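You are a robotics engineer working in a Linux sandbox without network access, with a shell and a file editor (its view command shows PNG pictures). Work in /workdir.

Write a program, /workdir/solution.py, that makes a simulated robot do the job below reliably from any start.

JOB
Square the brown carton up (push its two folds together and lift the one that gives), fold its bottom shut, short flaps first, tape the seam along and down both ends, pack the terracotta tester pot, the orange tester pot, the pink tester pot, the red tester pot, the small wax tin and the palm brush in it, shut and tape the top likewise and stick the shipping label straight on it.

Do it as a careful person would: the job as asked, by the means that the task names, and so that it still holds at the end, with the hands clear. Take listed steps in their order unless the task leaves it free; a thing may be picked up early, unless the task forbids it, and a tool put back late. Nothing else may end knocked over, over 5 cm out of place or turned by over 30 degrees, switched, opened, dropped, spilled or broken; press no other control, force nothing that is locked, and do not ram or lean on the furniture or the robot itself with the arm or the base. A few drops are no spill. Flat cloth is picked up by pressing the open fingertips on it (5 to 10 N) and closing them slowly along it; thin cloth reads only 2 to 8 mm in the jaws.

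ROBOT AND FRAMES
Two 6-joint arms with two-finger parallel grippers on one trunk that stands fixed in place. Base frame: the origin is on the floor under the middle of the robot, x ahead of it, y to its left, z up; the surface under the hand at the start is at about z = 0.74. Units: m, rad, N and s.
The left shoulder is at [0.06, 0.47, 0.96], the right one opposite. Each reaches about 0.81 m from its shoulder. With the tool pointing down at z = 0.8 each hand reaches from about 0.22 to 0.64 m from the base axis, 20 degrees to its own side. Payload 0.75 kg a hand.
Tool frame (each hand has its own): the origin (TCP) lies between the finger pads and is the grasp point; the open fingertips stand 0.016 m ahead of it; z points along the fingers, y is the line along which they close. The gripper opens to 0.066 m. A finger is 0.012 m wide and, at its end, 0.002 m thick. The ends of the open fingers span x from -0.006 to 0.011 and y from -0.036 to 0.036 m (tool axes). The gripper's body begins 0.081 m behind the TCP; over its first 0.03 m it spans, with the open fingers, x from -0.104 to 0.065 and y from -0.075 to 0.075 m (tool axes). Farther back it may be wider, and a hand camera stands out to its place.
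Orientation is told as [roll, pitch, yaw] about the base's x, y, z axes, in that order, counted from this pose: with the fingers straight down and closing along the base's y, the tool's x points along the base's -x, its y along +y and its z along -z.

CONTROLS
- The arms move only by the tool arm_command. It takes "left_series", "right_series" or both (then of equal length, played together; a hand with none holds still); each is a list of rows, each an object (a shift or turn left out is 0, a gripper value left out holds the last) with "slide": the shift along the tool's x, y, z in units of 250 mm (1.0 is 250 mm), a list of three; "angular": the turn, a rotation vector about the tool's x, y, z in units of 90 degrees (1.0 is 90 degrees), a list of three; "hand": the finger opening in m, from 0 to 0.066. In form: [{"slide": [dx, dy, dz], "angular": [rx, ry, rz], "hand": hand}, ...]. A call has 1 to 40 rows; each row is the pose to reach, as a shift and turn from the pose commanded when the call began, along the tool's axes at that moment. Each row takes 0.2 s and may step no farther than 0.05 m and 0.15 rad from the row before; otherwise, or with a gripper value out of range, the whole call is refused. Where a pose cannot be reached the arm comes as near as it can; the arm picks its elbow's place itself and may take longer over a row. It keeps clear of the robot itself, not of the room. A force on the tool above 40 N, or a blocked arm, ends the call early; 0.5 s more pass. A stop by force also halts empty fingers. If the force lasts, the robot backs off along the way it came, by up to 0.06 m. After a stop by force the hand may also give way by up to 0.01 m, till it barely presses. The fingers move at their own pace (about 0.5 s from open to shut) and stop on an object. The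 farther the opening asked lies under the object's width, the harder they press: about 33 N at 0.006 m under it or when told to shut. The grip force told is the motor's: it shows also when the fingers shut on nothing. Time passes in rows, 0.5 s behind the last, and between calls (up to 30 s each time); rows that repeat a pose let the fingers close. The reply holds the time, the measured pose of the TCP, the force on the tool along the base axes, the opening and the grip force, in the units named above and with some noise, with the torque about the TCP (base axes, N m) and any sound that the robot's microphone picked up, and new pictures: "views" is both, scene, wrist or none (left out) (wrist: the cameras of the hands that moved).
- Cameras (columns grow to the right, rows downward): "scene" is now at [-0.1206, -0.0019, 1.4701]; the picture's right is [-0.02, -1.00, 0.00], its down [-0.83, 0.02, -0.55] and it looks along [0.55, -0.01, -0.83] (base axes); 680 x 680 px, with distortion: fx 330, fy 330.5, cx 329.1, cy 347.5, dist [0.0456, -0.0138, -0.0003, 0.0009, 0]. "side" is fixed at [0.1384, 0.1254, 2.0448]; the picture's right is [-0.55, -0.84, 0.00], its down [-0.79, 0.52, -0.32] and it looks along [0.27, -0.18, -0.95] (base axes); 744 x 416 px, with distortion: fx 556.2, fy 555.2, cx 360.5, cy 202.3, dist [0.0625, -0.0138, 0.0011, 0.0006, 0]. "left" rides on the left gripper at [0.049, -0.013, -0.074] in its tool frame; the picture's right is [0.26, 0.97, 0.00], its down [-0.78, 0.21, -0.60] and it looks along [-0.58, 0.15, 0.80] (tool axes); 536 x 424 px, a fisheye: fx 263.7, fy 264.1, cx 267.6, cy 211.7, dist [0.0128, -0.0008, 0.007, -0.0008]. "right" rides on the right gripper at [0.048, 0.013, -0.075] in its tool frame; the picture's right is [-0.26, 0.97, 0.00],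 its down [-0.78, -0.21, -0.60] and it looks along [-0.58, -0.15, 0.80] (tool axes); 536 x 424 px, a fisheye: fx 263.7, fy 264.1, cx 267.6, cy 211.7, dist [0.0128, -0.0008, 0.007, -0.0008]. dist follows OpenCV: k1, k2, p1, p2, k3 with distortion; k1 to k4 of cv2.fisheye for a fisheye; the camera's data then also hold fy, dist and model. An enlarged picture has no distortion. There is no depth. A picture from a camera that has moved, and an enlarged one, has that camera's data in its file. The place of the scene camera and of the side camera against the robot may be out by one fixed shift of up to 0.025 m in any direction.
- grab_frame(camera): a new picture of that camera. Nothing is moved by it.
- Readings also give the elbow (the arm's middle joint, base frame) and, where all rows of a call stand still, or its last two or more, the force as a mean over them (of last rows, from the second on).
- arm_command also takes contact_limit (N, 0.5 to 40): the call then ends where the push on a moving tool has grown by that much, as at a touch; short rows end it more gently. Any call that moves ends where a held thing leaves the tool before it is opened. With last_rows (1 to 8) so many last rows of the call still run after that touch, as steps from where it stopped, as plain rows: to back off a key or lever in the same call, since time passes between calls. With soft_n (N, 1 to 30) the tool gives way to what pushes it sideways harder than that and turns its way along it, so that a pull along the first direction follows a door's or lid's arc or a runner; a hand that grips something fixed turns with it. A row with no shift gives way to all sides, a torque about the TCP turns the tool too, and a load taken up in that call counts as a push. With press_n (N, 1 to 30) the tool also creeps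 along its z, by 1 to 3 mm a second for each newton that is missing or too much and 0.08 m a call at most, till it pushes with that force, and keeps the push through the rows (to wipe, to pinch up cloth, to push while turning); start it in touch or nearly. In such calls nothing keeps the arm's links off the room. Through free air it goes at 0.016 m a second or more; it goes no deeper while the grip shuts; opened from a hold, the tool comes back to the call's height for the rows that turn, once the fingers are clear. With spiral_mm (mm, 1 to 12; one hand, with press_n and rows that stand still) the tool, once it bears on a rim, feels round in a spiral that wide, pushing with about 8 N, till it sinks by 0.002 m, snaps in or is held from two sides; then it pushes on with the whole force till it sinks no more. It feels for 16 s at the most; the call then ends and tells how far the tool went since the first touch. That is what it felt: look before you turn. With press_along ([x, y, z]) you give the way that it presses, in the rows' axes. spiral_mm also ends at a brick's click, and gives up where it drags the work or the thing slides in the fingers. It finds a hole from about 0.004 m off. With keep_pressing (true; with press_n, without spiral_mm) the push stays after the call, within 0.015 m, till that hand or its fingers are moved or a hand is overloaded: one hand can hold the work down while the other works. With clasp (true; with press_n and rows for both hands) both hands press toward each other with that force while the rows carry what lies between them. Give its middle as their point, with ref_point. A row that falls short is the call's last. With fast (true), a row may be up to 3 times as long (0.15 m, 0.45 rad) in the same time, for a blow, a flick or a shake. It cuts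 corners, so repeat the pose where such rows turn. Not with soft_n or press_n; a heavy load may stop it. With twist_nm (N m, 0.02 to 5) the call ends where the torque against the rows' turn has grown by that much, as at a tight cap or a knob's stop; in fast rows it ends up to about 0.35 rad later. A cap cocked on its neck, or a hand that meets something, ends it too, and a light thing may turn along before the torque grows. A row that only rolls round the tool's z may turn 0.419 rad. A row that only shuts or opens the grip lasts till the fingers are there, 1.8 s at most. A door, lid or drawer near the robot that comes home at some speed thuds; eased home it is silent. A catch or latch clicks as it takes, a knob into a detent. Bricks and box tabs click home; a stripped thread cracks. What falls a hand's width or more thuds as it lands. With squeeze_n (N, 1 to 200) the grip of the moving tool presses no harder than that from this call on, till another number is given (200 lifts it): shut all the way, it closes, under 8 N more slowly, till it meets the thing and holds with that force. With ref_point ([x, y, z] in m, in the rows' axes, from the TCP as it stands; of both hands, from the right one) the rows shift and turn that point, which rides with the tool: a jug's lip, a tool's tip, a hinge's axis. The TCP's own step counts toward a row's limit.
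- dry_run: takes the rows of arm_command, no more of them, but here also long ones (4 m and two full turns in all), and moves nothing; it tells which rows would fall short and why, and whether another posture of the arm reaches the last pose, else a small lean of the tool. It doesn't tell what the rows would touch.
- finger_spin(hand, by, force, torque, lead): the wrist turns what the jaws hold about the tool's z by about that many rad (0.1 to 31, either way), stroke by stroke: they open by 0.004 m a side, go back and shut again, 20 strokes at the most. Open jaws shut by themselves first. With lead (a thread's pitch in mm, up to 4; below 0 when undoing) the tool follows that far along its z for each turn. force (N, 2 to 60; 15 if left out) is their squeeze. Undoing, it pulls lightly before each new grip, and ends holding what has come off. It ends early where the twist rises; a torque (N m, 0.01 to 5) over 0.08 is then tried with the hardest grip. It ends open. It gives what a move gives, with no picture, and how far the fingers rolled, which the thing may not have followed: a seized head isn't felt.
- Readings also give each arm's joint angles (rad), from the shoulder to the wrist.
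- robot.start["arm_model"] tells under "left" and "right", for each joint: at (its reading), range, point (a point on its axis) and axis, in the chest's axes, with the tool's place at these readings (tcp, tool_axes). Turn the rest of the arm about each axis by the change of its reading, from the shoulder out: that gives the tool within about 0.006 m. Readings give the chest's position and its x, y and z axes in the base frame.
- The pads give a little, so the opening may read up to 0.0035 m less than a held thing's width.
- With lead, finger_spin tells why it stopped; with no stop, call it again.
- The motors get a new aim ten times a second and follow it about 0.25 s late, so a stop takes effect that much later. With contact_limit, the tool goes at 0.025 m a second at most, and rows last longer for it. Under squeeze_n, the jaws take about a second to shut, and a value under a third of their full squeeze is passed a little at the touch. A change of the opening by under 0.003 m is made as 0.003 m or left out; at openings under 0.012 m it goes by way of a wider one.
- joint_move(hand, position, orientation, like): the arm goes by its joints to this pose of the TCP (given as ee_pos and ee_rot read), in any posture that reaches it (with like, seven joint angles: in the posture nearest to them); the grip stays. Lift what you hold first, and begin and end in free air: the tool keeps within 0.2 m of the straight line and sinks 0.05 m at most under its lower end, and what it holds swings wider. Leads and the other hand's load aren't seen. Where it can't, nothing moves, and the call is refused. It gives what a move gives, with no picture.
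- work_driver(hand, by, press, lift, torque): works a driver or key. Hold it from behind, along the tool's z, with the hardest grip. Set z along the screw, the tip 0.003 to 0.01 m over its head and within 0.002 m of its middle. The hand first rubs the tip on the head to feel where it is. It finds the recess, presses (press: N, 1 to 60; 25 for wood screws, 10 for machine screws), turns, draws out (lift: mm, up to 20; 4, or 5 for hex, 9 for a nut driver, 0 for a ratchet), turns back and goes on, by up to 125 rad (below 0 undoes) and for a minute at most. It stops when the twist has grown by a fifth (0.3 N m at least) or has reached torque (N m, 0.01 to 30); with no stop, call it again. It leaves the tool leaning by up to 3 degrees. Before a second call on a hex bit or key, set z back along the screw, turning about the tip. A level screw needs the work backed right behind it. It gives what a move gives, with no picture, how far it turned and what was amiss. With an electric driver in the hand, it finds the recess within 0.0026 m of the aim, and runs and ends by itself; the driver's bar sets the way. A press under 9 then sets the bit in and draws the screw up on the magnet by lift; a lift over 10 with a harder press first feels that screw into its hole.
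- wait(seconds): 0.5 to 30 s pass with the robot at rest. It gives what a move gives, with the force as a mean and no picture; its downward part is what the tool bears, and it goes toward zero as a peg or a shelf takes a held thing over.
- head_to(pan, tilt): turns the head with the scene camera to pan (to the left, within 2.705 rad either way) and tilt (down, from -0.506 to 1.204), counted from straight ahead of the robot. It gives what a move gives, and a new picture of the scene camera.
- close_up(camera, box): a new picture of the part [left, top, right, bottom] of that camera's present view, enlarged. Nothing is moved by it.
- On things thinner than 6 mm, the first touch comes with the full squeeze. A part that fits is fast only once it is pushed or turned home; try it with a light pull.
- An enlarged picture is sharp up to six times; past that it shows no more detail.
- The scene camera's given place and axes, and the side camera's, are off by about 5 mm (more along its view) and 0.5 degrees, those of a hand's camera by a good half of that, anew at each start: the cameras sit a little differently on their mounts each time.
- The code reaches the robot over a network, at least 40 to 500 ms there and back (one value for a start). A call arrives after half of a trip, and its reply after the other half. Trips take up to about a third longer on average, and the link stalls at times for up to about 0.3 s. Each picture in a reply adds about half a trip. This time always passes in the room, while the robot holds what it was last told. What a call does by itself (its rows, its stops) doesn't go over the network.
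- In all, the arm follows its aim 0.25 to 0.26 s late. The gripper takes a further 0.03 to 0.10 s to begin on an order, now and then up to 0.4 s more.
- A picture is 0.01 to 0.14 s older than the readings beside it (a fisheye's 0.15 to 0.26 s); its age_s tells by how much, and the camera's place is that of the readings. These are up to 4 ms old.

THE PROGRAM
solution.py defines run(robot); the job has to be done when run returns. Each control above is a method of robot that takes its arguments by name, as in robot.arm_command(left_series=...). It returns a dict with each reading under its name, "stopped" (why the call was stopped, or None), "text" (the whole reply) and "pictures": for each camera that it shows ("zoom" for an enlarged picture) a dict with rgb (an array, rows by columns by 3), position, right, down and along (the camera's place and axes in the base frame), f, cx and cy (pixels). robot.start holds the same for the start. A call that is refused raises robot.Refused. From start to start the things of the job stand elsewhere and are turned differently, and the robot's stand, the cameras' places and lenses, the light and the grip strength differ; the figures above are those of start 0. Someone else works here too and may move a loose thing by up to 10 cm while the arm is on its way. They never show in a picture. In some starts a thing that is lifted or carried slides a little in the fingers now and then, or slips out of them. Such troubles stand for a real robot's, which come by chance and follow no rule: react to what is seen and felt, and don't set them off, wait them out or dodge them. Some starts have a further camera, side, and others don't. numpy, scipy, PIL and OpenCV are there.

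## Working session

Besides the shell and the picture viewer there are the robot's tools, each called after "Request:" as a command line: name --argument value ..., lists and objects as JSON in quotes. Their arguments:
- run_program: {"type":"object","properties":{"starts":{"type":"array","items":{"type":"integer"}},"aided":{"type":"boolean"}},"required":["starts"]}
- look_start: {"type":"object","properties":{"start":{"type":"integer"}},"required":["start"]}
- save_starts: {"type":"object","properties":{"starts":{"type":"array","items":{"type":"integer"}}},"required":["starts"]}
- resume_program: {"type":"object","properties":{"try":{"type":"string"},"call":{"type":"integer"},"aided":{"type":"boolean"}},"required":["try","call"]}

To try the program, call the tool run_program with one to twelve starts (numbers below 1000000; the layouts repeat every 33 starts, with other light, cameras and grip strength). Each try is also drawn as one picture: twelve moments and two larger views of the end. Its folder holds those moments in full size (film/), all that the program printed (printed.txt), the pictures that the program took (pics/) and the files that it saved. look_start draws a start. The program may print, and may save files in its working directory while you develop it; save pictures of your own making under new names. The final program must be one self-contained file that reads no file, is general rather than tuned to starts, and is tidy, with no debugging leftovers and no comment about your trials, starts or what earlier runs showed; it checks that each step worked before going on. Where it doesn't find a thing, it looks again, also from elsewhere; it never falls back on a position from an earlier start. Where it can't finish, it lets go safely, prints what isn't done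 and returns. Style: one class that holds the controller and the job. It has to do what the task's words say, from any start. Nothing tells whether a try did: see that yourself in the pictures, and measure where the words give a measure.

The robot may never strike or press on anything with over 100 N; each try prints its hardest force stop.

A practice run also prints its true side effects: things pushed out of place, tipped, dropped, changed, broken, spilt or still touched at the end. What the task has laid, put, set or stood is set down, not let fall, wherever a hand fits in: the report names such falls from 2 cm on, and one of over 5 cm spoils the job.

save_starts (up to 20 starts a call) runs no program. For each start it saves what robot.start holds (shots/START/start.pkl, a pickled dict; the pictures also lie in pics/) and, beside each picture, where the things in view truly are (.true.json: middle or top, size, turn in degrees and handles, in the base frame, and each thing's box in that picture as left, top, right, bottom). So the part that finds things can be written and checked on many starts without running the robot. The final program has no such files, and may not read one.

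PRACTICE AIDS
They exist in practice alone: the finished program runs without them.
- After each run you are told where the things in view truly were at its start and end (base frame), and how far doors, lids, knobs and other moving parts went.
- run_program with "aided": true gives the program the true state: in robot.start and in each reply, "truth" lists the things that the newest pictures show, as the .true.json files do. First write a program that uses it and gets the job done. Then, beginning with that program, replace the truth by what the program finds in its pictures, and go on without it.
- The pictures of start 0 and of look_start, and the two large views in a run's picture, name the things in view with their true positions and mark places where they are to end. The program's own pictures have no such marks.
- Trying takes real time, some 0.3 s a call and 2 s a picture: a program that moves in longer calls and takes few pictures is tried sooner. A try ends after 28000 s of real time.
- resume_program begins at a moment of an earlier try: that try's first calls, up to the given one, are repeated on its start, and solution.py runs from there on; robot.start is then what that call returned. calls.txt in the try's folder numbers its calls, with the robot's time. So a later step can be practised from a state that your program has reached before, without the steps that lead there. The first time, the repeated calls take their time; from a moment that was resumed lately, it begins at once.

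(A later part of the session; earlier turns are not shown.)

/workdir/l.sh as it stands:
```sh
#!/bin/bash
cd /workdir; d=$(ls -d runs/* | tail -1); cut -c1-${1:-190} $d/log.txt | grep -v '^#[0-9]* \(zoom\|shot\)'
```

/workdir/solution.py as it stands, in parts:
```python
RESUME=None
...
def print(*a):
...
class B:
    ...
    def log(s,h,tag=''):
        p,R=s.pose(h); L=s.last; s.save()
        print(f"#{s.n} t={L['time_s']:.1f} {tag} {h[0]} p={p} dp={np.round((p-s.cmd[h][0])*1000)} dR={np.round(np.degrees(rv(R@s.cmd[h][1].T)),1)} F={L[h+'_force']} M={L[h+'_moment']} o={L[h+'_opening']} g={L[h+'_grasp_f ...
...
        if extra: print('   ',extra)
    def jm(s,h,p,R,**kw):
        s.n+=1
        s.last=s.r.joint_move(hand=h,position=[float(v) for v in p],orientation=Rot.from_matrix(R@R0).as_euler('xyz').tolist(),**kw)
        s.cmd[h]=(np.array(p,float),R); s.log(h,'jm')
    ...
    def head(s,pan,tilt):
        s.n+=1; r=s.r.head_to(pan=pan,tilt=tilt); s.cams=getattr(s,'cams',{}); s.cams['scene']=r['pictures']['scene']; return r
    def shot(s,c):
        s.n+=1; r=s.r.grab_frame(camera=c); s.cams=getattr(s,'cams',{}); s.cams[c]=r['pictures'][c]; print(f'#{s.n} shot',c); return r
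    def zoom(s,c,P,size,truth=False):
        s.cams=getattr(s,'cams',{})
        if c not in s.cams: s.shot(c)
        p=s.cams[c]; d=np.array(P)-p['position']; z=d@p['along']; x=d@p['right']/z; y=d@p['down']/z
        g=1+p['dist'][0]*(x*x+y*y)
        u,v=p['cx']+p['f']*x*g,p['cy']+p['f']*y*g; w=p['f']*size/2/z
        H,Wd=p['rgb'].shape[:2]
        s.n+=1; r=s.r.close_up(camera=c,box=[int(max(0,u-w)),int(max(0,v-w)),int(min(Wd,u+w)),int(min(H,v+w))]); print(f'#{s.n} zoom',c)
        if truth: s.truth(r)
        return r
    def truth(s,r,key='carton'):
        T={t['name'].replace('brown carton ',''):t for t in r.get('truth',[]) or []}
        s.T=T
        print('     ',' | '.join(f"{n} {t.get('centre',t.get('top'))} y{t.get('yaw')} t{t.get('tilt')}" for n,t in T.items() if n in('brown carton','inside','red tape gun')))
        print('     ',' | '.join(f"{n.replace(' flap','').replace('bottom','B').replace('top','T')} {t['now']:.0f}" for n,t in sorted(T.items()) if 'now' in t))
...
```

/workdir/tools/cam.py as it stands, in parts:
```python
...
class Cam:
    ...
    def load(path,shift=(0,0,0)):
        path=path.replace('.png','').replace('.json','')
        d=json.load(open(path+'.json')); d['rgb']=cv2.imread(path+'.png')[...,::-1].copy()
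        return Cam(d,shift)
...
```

```bash
cd /workdir; cat > src/10_geom.py <<'E'
"""Makes up a flat carton, tapes it, packs it and labels it with two arms."""
import cv2
import numpy as np
from scipy.optimize import least_squares
from scipy.spatial.transform import Rotation

X, Y, Z = np.eye(3)
HANDS = ("left", "right")
TOOL_DOWN = np.diag([-1.0, 1.0, -1.0])

# The arm: shoulder places, link lengths, joint ranges and joint stiffness (N m / rad).
SHOULDER = {"left": np.array([0.06, 0.47, 0.96]), "right": np.array([0.06, -0.47, 0.96])}
UPPER_ARM = np.array([0.0595, 0.0, 0.3])
FOREARM, WRIST_TO_TCP = 0.3, 0.1998
JOINT_RANGE = np.array([[-3.054, 3.054], [-1.815, 1.221], [0.2, 3.106],
                        [-3.054, 3.054], [0.12, 2.199], [-3.054, 3.054]])
JOINT_STIFFNESS = np.array([43.0, 265.0, 227.0, 10.4, 37.0, 10.4])
TIP = 0.016
OPEN = 0.066


def vec(*values):
    return np.array(values, float)


def unit(v):
    return np.asarray(v, float) / np.linalg.norm(v)


def turn(axis, degrees):
    return Rotation.from_rotvec(unit(axis) * np.radians(degrees)).as_matrix()


def rotvec(R):
    return Rotation.from_matrix(R).as_rotvec()


def heading(degrees):
    return vec(np.cos(np.radians(degrees)), np.sin(np.radians(degrees)), 0.0)


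def bearing(v):
    return np.degrees(np.arctan2(v[1], v[0]))


def wrap(degrees, period=360.0):
    return (degrees + period / 2) % period - period / 2


def frame(z, y):
    """Tool axes with the fingers along z that close as nearly as possible along y."""
    z = unit(z)
    y = unit(np.asarray(y, float) - z * (z @ y))
    return np.stack([np.cross(y, z), y, z], axis=1)


def slant(toward, degrees):
    """The direction that leans from straight down toward a level direction."""
    return np.sin(np.radians(degrees)) * unit(toward) - np.cos(np.radians(degrees)) * Z


def about_y(a):
    return np.array([[np.cos(a), 0, np.sin(a)], [0, 1, 0], [-np.sin(a), 0, np.cos(a)]])


def about_z(a):
    return np.array([[np.cos(a), -np.sin(a), 0], [np.sin(a), np.cos(a), 0], [0, 0, 1]])


def arm_chain(hand, q):
    """Pose of the TCP, and a point on and the direction of each joint's axis."""
    upper = about_z(q[0]) @ about_y(q[1])
    fore = upper @ about_y(q[2])
    rolled = fore @ about_z(q[3])
    R = rolled @ about_y(q[4]) @ about_z(q[5])
    elbow = SHOULDER[hand] + upper @ UPPER_ARM
    wrist = elbow + FOREARM * fore[:, 2]
    points = np.array([SHOULDER[hand], SHOULDER[hand], elbow, wrist, wrist, wrist])
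    axes = np.array([Z, upper[:, 1], upper[:, 1], fore[:, 2], rolled[:, 1], R[:, 2]])
    return wrist + WRIST_TO_TCP * R[:, 2], R, points, axes


def arm_joints(hand, p, R):
    """Joint angles for a pose of the TCP (elbow up, wrist bent down); None beyond the reach."""
    w = p - WRIST_TO_TCP * R[:, 2] - SHOULDER[hand]
    upper, lean = np.linalg.norm(UPPER_ARM), np.arctan2(UPPER_ARM[0], UPPER_ARM[2])
    cosine = (w @ w - upper ** 2 - FOREARM ** 2) / (2 * upper * FOREARM)
    if abs(cosine) > 1:
        return None
    bend = np.arccos(cosine)
    waist = np.arctan2(w[1], w[0])
    rise = np.arctan2(np.hypot(w[0], w[1]), w[2]) - np.arctan2(FOREARM * np.sin(bend), upper + FOREARM * cosine)
    M = (about_z(waist) @ about_y(rise + bend)).T @ R
    return vec(waist, rise - lean, bend + lean, np.arctan2(M[1, 2], M[0, 2]),
               np.arccos(np.clip(M[2, 2], -1, 1)), np.arctan2(M[2, 1], -M[2, 0]))


def joint_margin(hand, p, R):
    """How far (rad) the joints stay from their ends at a pose; negative where it can't be reached."""
    q = arm_joints(hand, p, R)
    if q is None:
        return -1.0
    return min(np.min(q - JOINT_RANGE[:, 0]), np.min(JOINT_RANGE[:, 1] - q), q[2] - 0.45)


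def joint_lag(hand, q, way, load):
    """How far the soft joints rest from their command: sag, and friction against the way they went."""
    p, _, points, axes = arm_chain(hand, q)

    def lever(point):
        return np.einsum("ij,ij->i", np.cross(point - points, -Z), axes)

    tool, wrist, elbow = lever(p), lever(points[3]), lever(points[2])
    g1, g2 = tool[1] + (wrist[1] + elbow[1]) / 2, tool[2] + wrist[2] / 2
    sag = vec(0, 22 * g1 + 0.7, 21 * g2, 85 * tool[3], 15 * tool[4] + 0.7, 0) / 1000
    friction = vec(5, 10.7 * abs(g1) + 3.1, 7 * abs(g2) + 4.7, 2.3, 3.3, 4.7) / 1000
    extra = load * tool / JOINT_STIFFNESS
    return sag + extra - way * (friction + 0.2 * np.abs(extra))

E
cat > src/30_ctrl.py <<'E'

class CartonJob:
    """The controller of the two arms and the steps of the job."""

    def __init__(self, robot):
        self.robot = robot
        self.now = robot.start
        self.aim = {hand: self.pose(hand) for hand in HANDS}
        self.sent = dict(self.aim)
        self.way = {hand: np.zeros(6) for hand in HANDS}
        self.load = {hand: 0.0 for hand in HANDS}

    # ------------------------------------------------------------------ moving

    def call(self, name, **arguments):
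        reply = getattr(self.robot, name)(**arguments)
        if "left_ee_pos" in reply:
            self.now = reply
        return reply

    def pose(self, hand):
        angles = self.now[hand + "_ee_rot"]
        return vec(*self.now[hand + "_ee_pos"]), Rotation.from_euler("xyz", angles).as_matrix() @ TOOL_DOWN

    def opening(self, hand):
        return self.now[hand + "_opening"]

    def held_back(self, hand, point=vec(0, 0, TIP)):
        """How far a point of the tool rests from where it was sent."""
        (p, R), (aim_p, aim_R) = self.pose(hand), self.aim[hand]
        return p + R @ point - aim_p - aim_R @ point

    def rows_for(self, paths, speed, spin):
        """Cuts the hands' waypoints (place, axes, opening; None keeps) into rows that are played together."""
        rows = {hand: [] for hand in paths}
        at = dict(self.aim)
        for points in zip(*paths.values()):
            legs, count = {}, 1
            for hand, point in zip(paths, points):
                p, R, opening = (*point, None)[:3]
                p = at[hand][0] if p is None else np.asarray(p, float)
                R = at[hand][1] if R is None else R
                legs[hand] = (p - at[hand][0], rotvec(at[hand][1].T @ R), opening)
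                count = max(count, np.linalg.norm(legs[hand][0]) / min(0.2 * speed, 0.034),
                            np.linalg.norm(legs[hand][1]) / min(0.2 * spin, 0.105))
            count = int(np.ceil(count - 1e-6))
            for hand, (shift, twist, opening) in legs.items():
                p, R = at[hand]
                rows[hand] += [(p + shift * k / count, R @ Rotation.from_rotvec(twist * k / count).as_matrix(), opening)
                               for k in range(1, count + 1)]
                at[hand] = rows[hand][-1][:2]
        return rows

    def led_rows(self, hand, rows):
        """The poses to command so that the lagging joints arrive at the rows."""
        q, way, led = arm_joints(hand, *self.aim[hand]), self.way[hand], []
        for p, R, _ in rows:
            nxt = arm_joints(hand, p, R)
            if joint_margin(hand, p, R) < 0.01 or np.abs(nxt - q)[[3, 5]].max() > 1.5:
                raise RuntimeError(f"the {hand} hand can't reach {np.round(p, 3)}")
            way, q = np.clip(way + (nxt - q) / 0.002, -1, 1), nxt
            led.append((*arm_chain(hand, q - joint_lag(hand, q, way, self.load[hand]))[:2], way))
        return led

    def play(self, rows, **options):
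        """Sends the rows; False where the robot stopped short."""
        led = {hand: self.led_rows(hand, rows[hand]) for hand in rows}
        total, first = len(next(iter(rows.values()))), 0
        while first < total:
            last = min(total, first + 40)
            for hand in rows:
                turned = [np.linalg.norm(rotvec(self.sent[hand][1].T @ R)) for _, R, _ in led[hand][first:last]]
                last = min([last] + [first + k for k, angle in enumerate(turned) if angle > 2.8])
            series = {}
            for hand in rows:
                p0, R0 = self.sent[hand]
                series[hand + "_series"] = [
                    {"slide": (R0.T @ (p - p0) / 0.25).tolist(), "angular": (rotvec(R0.T @ R) / (np.pi / 2)).tolist(),
                     **({} if row[2] is None else {"hand": float(row[2])})}
                    for (p, R, _), row in zip(led[hand][first:last], rows[hand][first:last])]
            reply = self.call("arm_command", **series, **options)
            if reply["stopped"] or "out of reach" in reply["text"]:
                for hand in rows:
                    self.aim[hand] = self.sent[hand] = self.pose(hand)
                    self.way[hand] = np.zeros(6)
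                return False
            for hand in rows:
                self.aim[hand] = rows[hand][last - 1][:2]
                self.sent[hand], self.way[hand] = led[hand][last - 1][:2], led[hand][last - 1][2]
            first = last
        return True

    def follow(self, paths, speed=0.15, spin=0.5, rest=0, **options):
        rows = self.rows_for(paths, speed, spin)
        return self.play({hand: series + series[-1:] * rest for hand, series in rows.items()}, **options)

    def move(self, hand, p=None, R=None, opening=None, **options):
        return self.follow({hand: [(p, R, opening)]}, **options)

    def shift(self, hand, by, **options):
        return self.move(hand, self.aim[hand][0] + by, **options)

    def grip(self, hand, opening, **options):
        return self.move(hand, opening=opening, rest=2, **options)

    def swing(self, goals, opening=None):
        """Takes hands through free air to poses, evenly in their joints."""
        ends = {hand: (arm_joints(hand, *self.aim[hand]), arm_joints(hand, *goal)) for hand, goal in goals.items()}
        if any(b is None for _, b in ends.values()):
            raise RuntimeError("a pose is out of reach")
        count = max(1, int(np.ceil(max(np.abs(b - a).max() for a, b in ends.values()) / 0.08)))
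        paths = {}
        for hand, (a, b) in ends.items():
            paths[hand] = []
            for t in np.linspace(0, 1, count + 1)[1:]:
                p, R = arm_chain(hand, a + t * (b - a))[:2]
                p[2] = max(p[2], self.aim[hand][0][2] + t * (goals[hand][0][2] - self.aim[hand][0][2]))
                paths[hand].append((p if joint_margin(hand, p, R) > 0.01 else arm_chain(hand, a + t * (b - a))[0], R, opening))
        return self.follow(paths, speed=0.2, spin=0.6)
E
cat > exp/dev.py <<'E'

import json, pickle, time
np.set_printoptions(precision=3,suppress=True,linewidth=170)
def log(*a):
    with open('log.txt','a') as f: f.write(' '.join(str(x) for x in a)+'\n')
class Dev(CartonJob):
    SKIP=('robot','now','T')
    quiet=False
    def __init__(s,robot):
        s.n=0; s.pend=None; s.cams={}
        super().__init__(robot)
        if RESUME: s.__dict__.update(pickle.loads(RESUME))
    def dump(s):
        d={k:v for k,v in s.__dict__.items() if k not in s.SKIP}
        def strip(v):
            if isinstance(v,dict): return {k:(strip(x) if k!='rgb' else np.zeros(x.shape[:2]+(0,),np.uint8)) for k,x in v.items()}
            return v
        with open('state.pk','ab') as f: pickle.dump((s.n,pickle.dumps(strip(d))),f)
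    def call(s,name,**a):
        s.dump()
        r=super().call(name,**a); s.n+=1
        for c,p in r.get('pictures',{}).items():
            if c!='zoom': s.cams[c]=p
        if r.get('truth') is not None and r.get('pictures'): s.T={t['name'].replace('brown carton ',''):t for t in r['truth']}
        return r
    def play(s,rows,**o):
        ok=super().play(rows,**o); L=s.now
        if not s.quiet or not ok:
          for h in rows:
            p,R=s.pose(h)
            log(f"#{s.n} t={L['time_s']:.0f} {h[0]} tip={p+R[:,2]*TIP} d={np.round(s.held_back(h)*1000).astype(int)} dR={np.round(np.degrees(rotvec(R@s.aim[h][1].T))).astype(int)} F={np.round(L[h+'_force']).astype(int)} o={L[h+'_opening']*1000:.1f} g={L[h+'_grasp_force']:.0f}")
        extra=[l for l in L['text'].split('\n') if not l.startswith(('time_s','left_','right_','chest','head pan','left joints','right joints','stops so'))]
        if extra: log('   ',extra)
        return ok
    def head(s,pan,tilt): return s.call('head_to',pan=pan,tilt=tilt)
    def shot(s,c): return s.call('grab_frame',camera=c)
    def zoom(s,c,P,size,truth=True):
        if c not in s.cams: s.shot(c)
        p=s.cams[c]; d=np.array(P)-p['position']; z=d@p['along']; x=d@p['right']/z; y=d@p['down']/z
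        g=1+p['dist'][0]*(x*x+y*y)
        u,v=p['cx']+p['f']*x*g,p['cy']+p['f']*y*g; w=p['f']*size/2/z
        H,Wd=p['rgb'].shape[:2]
        r=s.call('close_up',camera=c,box=[int(max(0,u-w)),int(max(0,v-w)),int(min(Wd,u+w)),int(min(H,v+w))])
        if truth: s.truth()
        return r
    def truth(s):
        T=getattr(s,'T',{})
        log(f'  @{s.n}',' | '.join(f"{n} {t.get('centre',t.get('top'))} y{t.get('yaw')} t{t.get('tilt')}" for n,t in T.items() if n in('brown carton','red tape gun')),'|',
            ' '.join(f"{n[0].upper()}{n.split()[1][0]}={t['now']:.0f}" for n,t in sorted(T.items()) if 'now' in t and n.split()[0] in('left','right','front','back')))
def tip(P,R,o=None,side=0): return (np.array(P,float)-R@vec(0,side*(o or 0)/2,TIP),R,o)
def run(robot):
    b=Dev(robot)
    try: script(b)
    except Exception:
        import traceback; log(traceback.format_exc()[-900:])
    b.dump()
E
cat > b.sh <<'E'
#!/bin/bash
# b.sh expfile [run[_startN] call]
cd /workdir
python3 - "$@" <<'P'
import sys,pickle,glob
a=sys.argv[1:]; R=None
if len(a)>1:
    r=a[1].split('_'); d=glob.glob(f'runs/{int(r[0]):03d}_'+('start'+r[1] if len(r)>1 else '*'))[0]; n=int(a[2])
    with open(d+'/state.pk','rb') as f:
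        while True:
            try: k,s=pickle.load(f)
            except EOFError: break
            if k==n: R=s
    assert R; print(d,n)
src=''.join(open(f).read() for f in sorted(glob.glob('src/[0-8]*.py')))
open('solution.py','w').write(src+f'\nRESUME={R!r}\n'+open('exp/dev.py').read()+open('exp/'+a[0]+'.py').read())
P
E
cat > exp/e9.py <<'E'
def script(b):
    b.head(-0.25,0.8)
    RL=frame(slant(-Y,25),X)
    if RL[2,0]<0: RL=frame(RL[:,2],-X)
    def RR(t): return frame(slant(Y,t),Z)
    o=0.04
    def tipR(y,z,t): return tip([0.42,y,z],RR(t),o,-1)
    b.swing({'left':tip([0.42,-0.033,0.85],RL)[:2],'right':tipR(-0.435,0.85,30)[:2]},0.03)
    b.follow({'left':[tip([0.42,-0.033,0.76],RL,0.02)],'right':[tipR(-0.435,0.76,30)]})
    b.follow({'left':[tip([0.42,-0.033,0.736],RL,0.02)],'right':[tipR(-0.435,0.734,30)]},speed=0.05)
    C=[0.43,-0.23,0.80]
    b.zoom('scene',C,0.6)
    z=0.734+b.held_back('right',vec(0,-o/2,TIP))[2]
    b.follow({'right':[tipR(-0.435,z+0.003,30)]},speed=0.05)
    for y in (-0.42,-0.405,-0.39):
        b.follow({'right':[tipR(y,z+0.003,30)]},speed=0.05)
    b.zoom('scene',C,0.6)
    yh=-0.037-0.22
    def arc(ph,push=0.01):
        t=30+15*min(1,ph/60); a=np.radians(ph)
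        c=vec(0,yh-0.16*np.cos(a),0.748+0.16*np.sin(a))+0.014*RR(t)[:,2]+vec(0,push,0)
        return tipR(c[1],c[2],t)
    for a0,a1 in((0,8),(8,20),(20,40),(40,65)):
        b.follow({'right':[arc(p,0.02) for p in np.linspace(a0,a1,4)[1:]]},speed=0.06)
        b.zoom('scene',C,0.6)
E
./b.sh e9
```

```text
(no output)
```

Request:
run_program --starts '[11]' --aided true

```text
start 11: the program ran to its end; ended at 23 s after 18 calls; force stops 0; side effects: none; picture: runs/012_start11/film.png
truly, at the start (base frame, m): brown carton middle [0.43, -0.155, 0.742], turned -90.0 degrees; terracotta tester pot middle [0.287, 0.023, 0.766], turned -173.0 degrees; brown carton inside top [0.385, -0.155, 0.823], turned -90.0 degrees; orange tester pot middle [0.375, 0.084, 0.766], turned -106.0 degrees; pink tester pot middle [0.312, 0.179, 0.766], turned -93.0 degrees; red tester pot middle [0.478, 0.029, 0.766], turned -67.0 degrees; small wax tin middle [0.36, 0.007, 0.754], turned -111.0 degrees; palm brush middle [0.536, 0.181, 0.771], turned 161.0 degrees; shipping label middle [0.59, 0.075, 0.815], turned -90.0 degrees; brown carton left wall middle [0.43, -0.125, 0.748], turned to 2.0 degrees (shut 90.0, open 0.0); brown carton left bottom flap middle [0.343, -0.125, 0.748], turned to 0.0 degrees (shut 90.0, open 0.0); brown carton front bottom flap middle [0.339, -0.155, 0.742], turned to 0.0 degrees (shut 90.0, open 0.0); brown carton back wall middle [0.43, -0.315, 0.751], turned to 178.0 degrees (shut 90.0, open 0.0); brown carton back bottom flap middle [0.339, -0.315, 0.751], turned to 0.0 degrees (shut 90.0, open 0.0); brown carton left top flap middle [0.517, -0.125, 0.748], turned to 0.0 degrees (shut 90.0, open 0.0); brown carton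 front top flap middle [0.521, -0.155, 0.742], turned to 0.0 degrees (shut 90.0, open 0.0)
truly, at the end (base frame, m): brown carton middle [0.449, -0.133, 0.742], turned -89.0 degrees; terracotta tester pot middle [0.287, 0.023, 0.766], turned -173.0 degrees; brown carton inside top [0.405, -0.134, 0.824], turned -89.0 degrees; orange tester pot middle [0.375, 0.084, 0.766], turned -106.0 degrees; pink tester pot middle [0.312, 0.179, 0.766], turned -93.0 degrees; red tester pot middle [0.488, 0.04, 0.766], turned -65.0 degrees; small wax tin middle [0.36, 0.007, 0.754], turned -111.0 degrees; palm brush middle [0.536, 0.181, 0.771], turned 161.0 degrees; shipping label middle [0.59, 0.075, 0.815], turned -90.0 degrees; brown carton left wall middle [0.449, -0.103, 0.749], turned to 2.0 degrees (shut 90.0, open 0.0); brown carton left bottom flap middle [0.361, -0.104, 0.748], turned to 0.2 degrees (shut 90.0, open 0.0); brown carton left top flap middle [0.536, -0.102, 0.748], turned to 0.2 degrees (shut 90.0, open 0.0); brown carton front bottom flap middle [0.358, -0.134, 0.742], turned to -0.1 degrees (shut 90.0, open 0.0); brown carton front top flap middle [0.54, -0.132, 0.742], turned to -0.0 degrees (shut 90.0, open 0.0); brown carton back wall middle [0.451, -0.293, 0.751], turned to 178.0 degrees (shut 90.0, open 0.0); brown carton right bottom flap middle [0.363, -0.324, 0.745], turned to -0.1 degrees (shut 90.0, open 0.0)
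truly, parts that move: brown carton left wall turns from 90 (shut) to 0 (open) degrees: 2 at the start, 2 to 2.1 on the way, 2 at the end; brown carton left bottom flap turns from 90 (shut) to 0 (open) degrees: 0 at the start, 0 to 0.2 on the way, 0.2 at the end; brown carton front bottom flap turns from 90 (shut) to 0 (open) degrees: 0 at the start, -0.1 to 0 on the way, -0.1 at the end; brown carton back wall turns from 90 (shut) to 0 (open) degrees: 178 at the start, 177.9 to 178 on the way, 178 at the end; brown carton back bottom flap turns from 90 (shut) to 0 (open) degrees: 0 at the start, 0 to 0 on the way, 0 at the end; brown carton left top flap turns from 90 (shut) to 0 (open) degrees: 0 at the start, 0 to 0.2 on the way, 0.2 at the end; brown carton front top flap turns from 90 (shut) to 0 (open) degrees: 0 at the start, 0 to 0 on the way, -0 at the end; brown carton back top flap turns from 90 (shut) to 0 (open) degrees: 0 at the start, 0 to 0 on the way, 0 at the end
```

```bash
cd /workdir; ./l.sh; tools/m.py last -c 3 -s 420 -k zoom
```

```text
#2 t=6 l tip=[ 0.423 -0.037  0.863] d=[ 3 -4 13] dR=[-1 -1  0] F=[-9 10  0] o=30.0 g=0
#2 t=6 r tip=[ 0.425 -0.415  0.867] d=[5 3 7] dR=[ 1 -1  0] F=[6 0 0] o=30.0 g=0
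#3 t=8 l tip=[ 0.425 -0.039  0.774] d=[ 5 -6 14] dR=[-1 -1  0] F=[ 0 -2  2] o=20.0 g=0
#3 t=8 r tip=[ 0.426 -0.416  0.778] d=[6 2 8] dR=[ 1 -1 -1] F=[1 0 3] o=40.0 g=0
#4 t=9 l tip=[ 0.425 -0.038  0.748] d=[ 5 -5 12] dR=[-1 -1  0] F=[-8  9  4] o=20.0 g=0
#4 t=9 r tip=[ 0.426 -0.415  0.75 ] d=[6 3 6] dR=[ 1 -1 -1] F=[-5  0  5] o=40.0 g=0
  @5 brown carton [0.43, -0.155, 0.742] y-90.0 t0 | Bb=0 Bt=0 Bw=178 Lb=0 Lt=0 Lw=2 Rb=-0
#6 t=10 r tip=[ 0.425 -0.414  0.759] d=[5 3 6] dR=[ 1 -1  0] F=[ 3  0 -4] o=40.0 g=0
#7 t=12 r tip=[ 0.427 -0.406  0.759] d=[ 7 -3  6] dR=[ 0 -1 -1] F=[ 6 -5 -4] o=40.3 g=0
#8 t=13 r tip=[ 0.43  -0.401  0.76 ] d=[ 10 -14   7] dR=[ 0 -2 -2] F=[ 3 -9 -3] o=41.4 g=4
#9 t=14 r tip=[ 0.433 -0.396  0.76 ] d=[ 13 -23   7] dR=[ 0 -2 -3] F=[  2 -14  -2] o=42.2 g=5
  @10 brown carton [0.438, -0.141, 0.742] y-90.0 t0 | Bb=0 Bt=0 Bw=178 Lb=0 Lt=0 Lw=2 Rb=-0
#11 t=16 r tip=[ 0.431 -0.391  0.772] d=[ 11 -20   3] dR=[-1 -2 -2] F=[  5 -11  -6] o=42.2 g=6
  @12 brown carton [0.44, -0.137, 0.745] y-91.0 t2 | Bb=0 Bt=0 Bw=178 Lb=0 Lt=0 Lw=2 Rb=-0
#13 t=18 r tip=[ 0.431 -0.386  0.807] d=[ 11 -23   4] dR=[-1 -2 -3] F=[  0 -15  -3] o=42.5 g=6
  @14 brown carton [0.441, -0.135, 0.755] y-92.0 t7 | Bb=0 Bw=178 Fb=0 Lb=0 Lt=0 Lw=2 Rb=-0
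#15 t=20 r tip=[ 0.438 -0.373  0.861] d=[ 18 -38   8] dR=[-1 -3 -5] F=[ -2 -20   1] o=42.5 g=6
  @16 brown carton [0.445, -0.13, 0.771] y-91.0 t15 | Bb=0 Bw=178 Fb=0 Lb=0 Lt=0 Lw=2 Rb=-0
#17 t=23 r tip=[ 0.449 -0.362  0.895] d=[0 0 0] dR=[0 0 0] F=[1 0 3] o=40.0 g=0
    ['stopped in row 5 (right hand): the arm was blocked (hand on something outside); the commanded pose is now the measured one']
  @18 brown carton [0.449, -0.133, 0.742] y-89.0 t0 | Bw=178 Fb=-0 Ft=-0 Lb=0 Lt=0 Lw=2 Rb=-0
runs/012_start11 6
```

View /workdir/tmp/m.png

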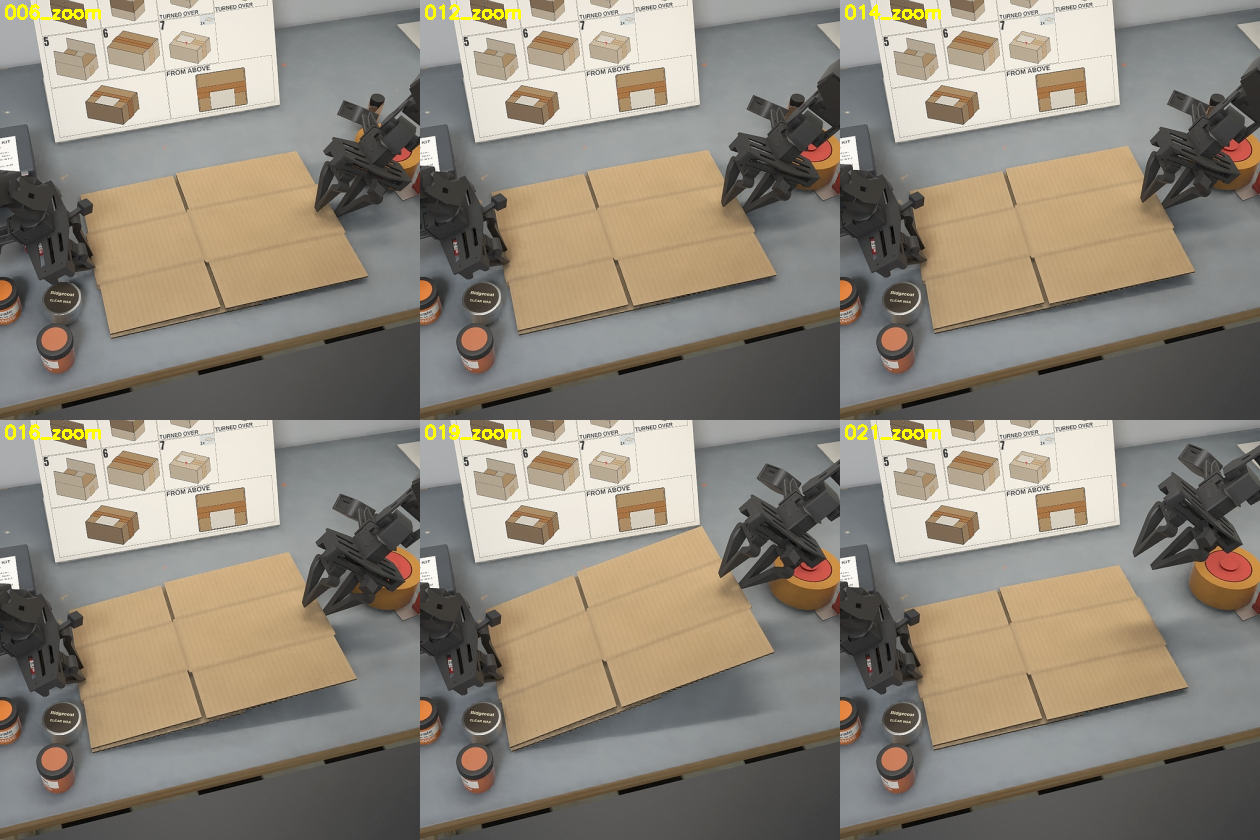

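```bash
cd /workdir && ls -R src exp tools | head -60
```

```text
exp:
base.py
dev.py
e1.py
e2.py
e3.py
e4.py
e5.py
e6.py
e7.py
e8.py
e9.py

src:
10_geom.py
30_ctrl.py

tools:
cam.py
kin.py
m.py
mont.py
truth.py
```

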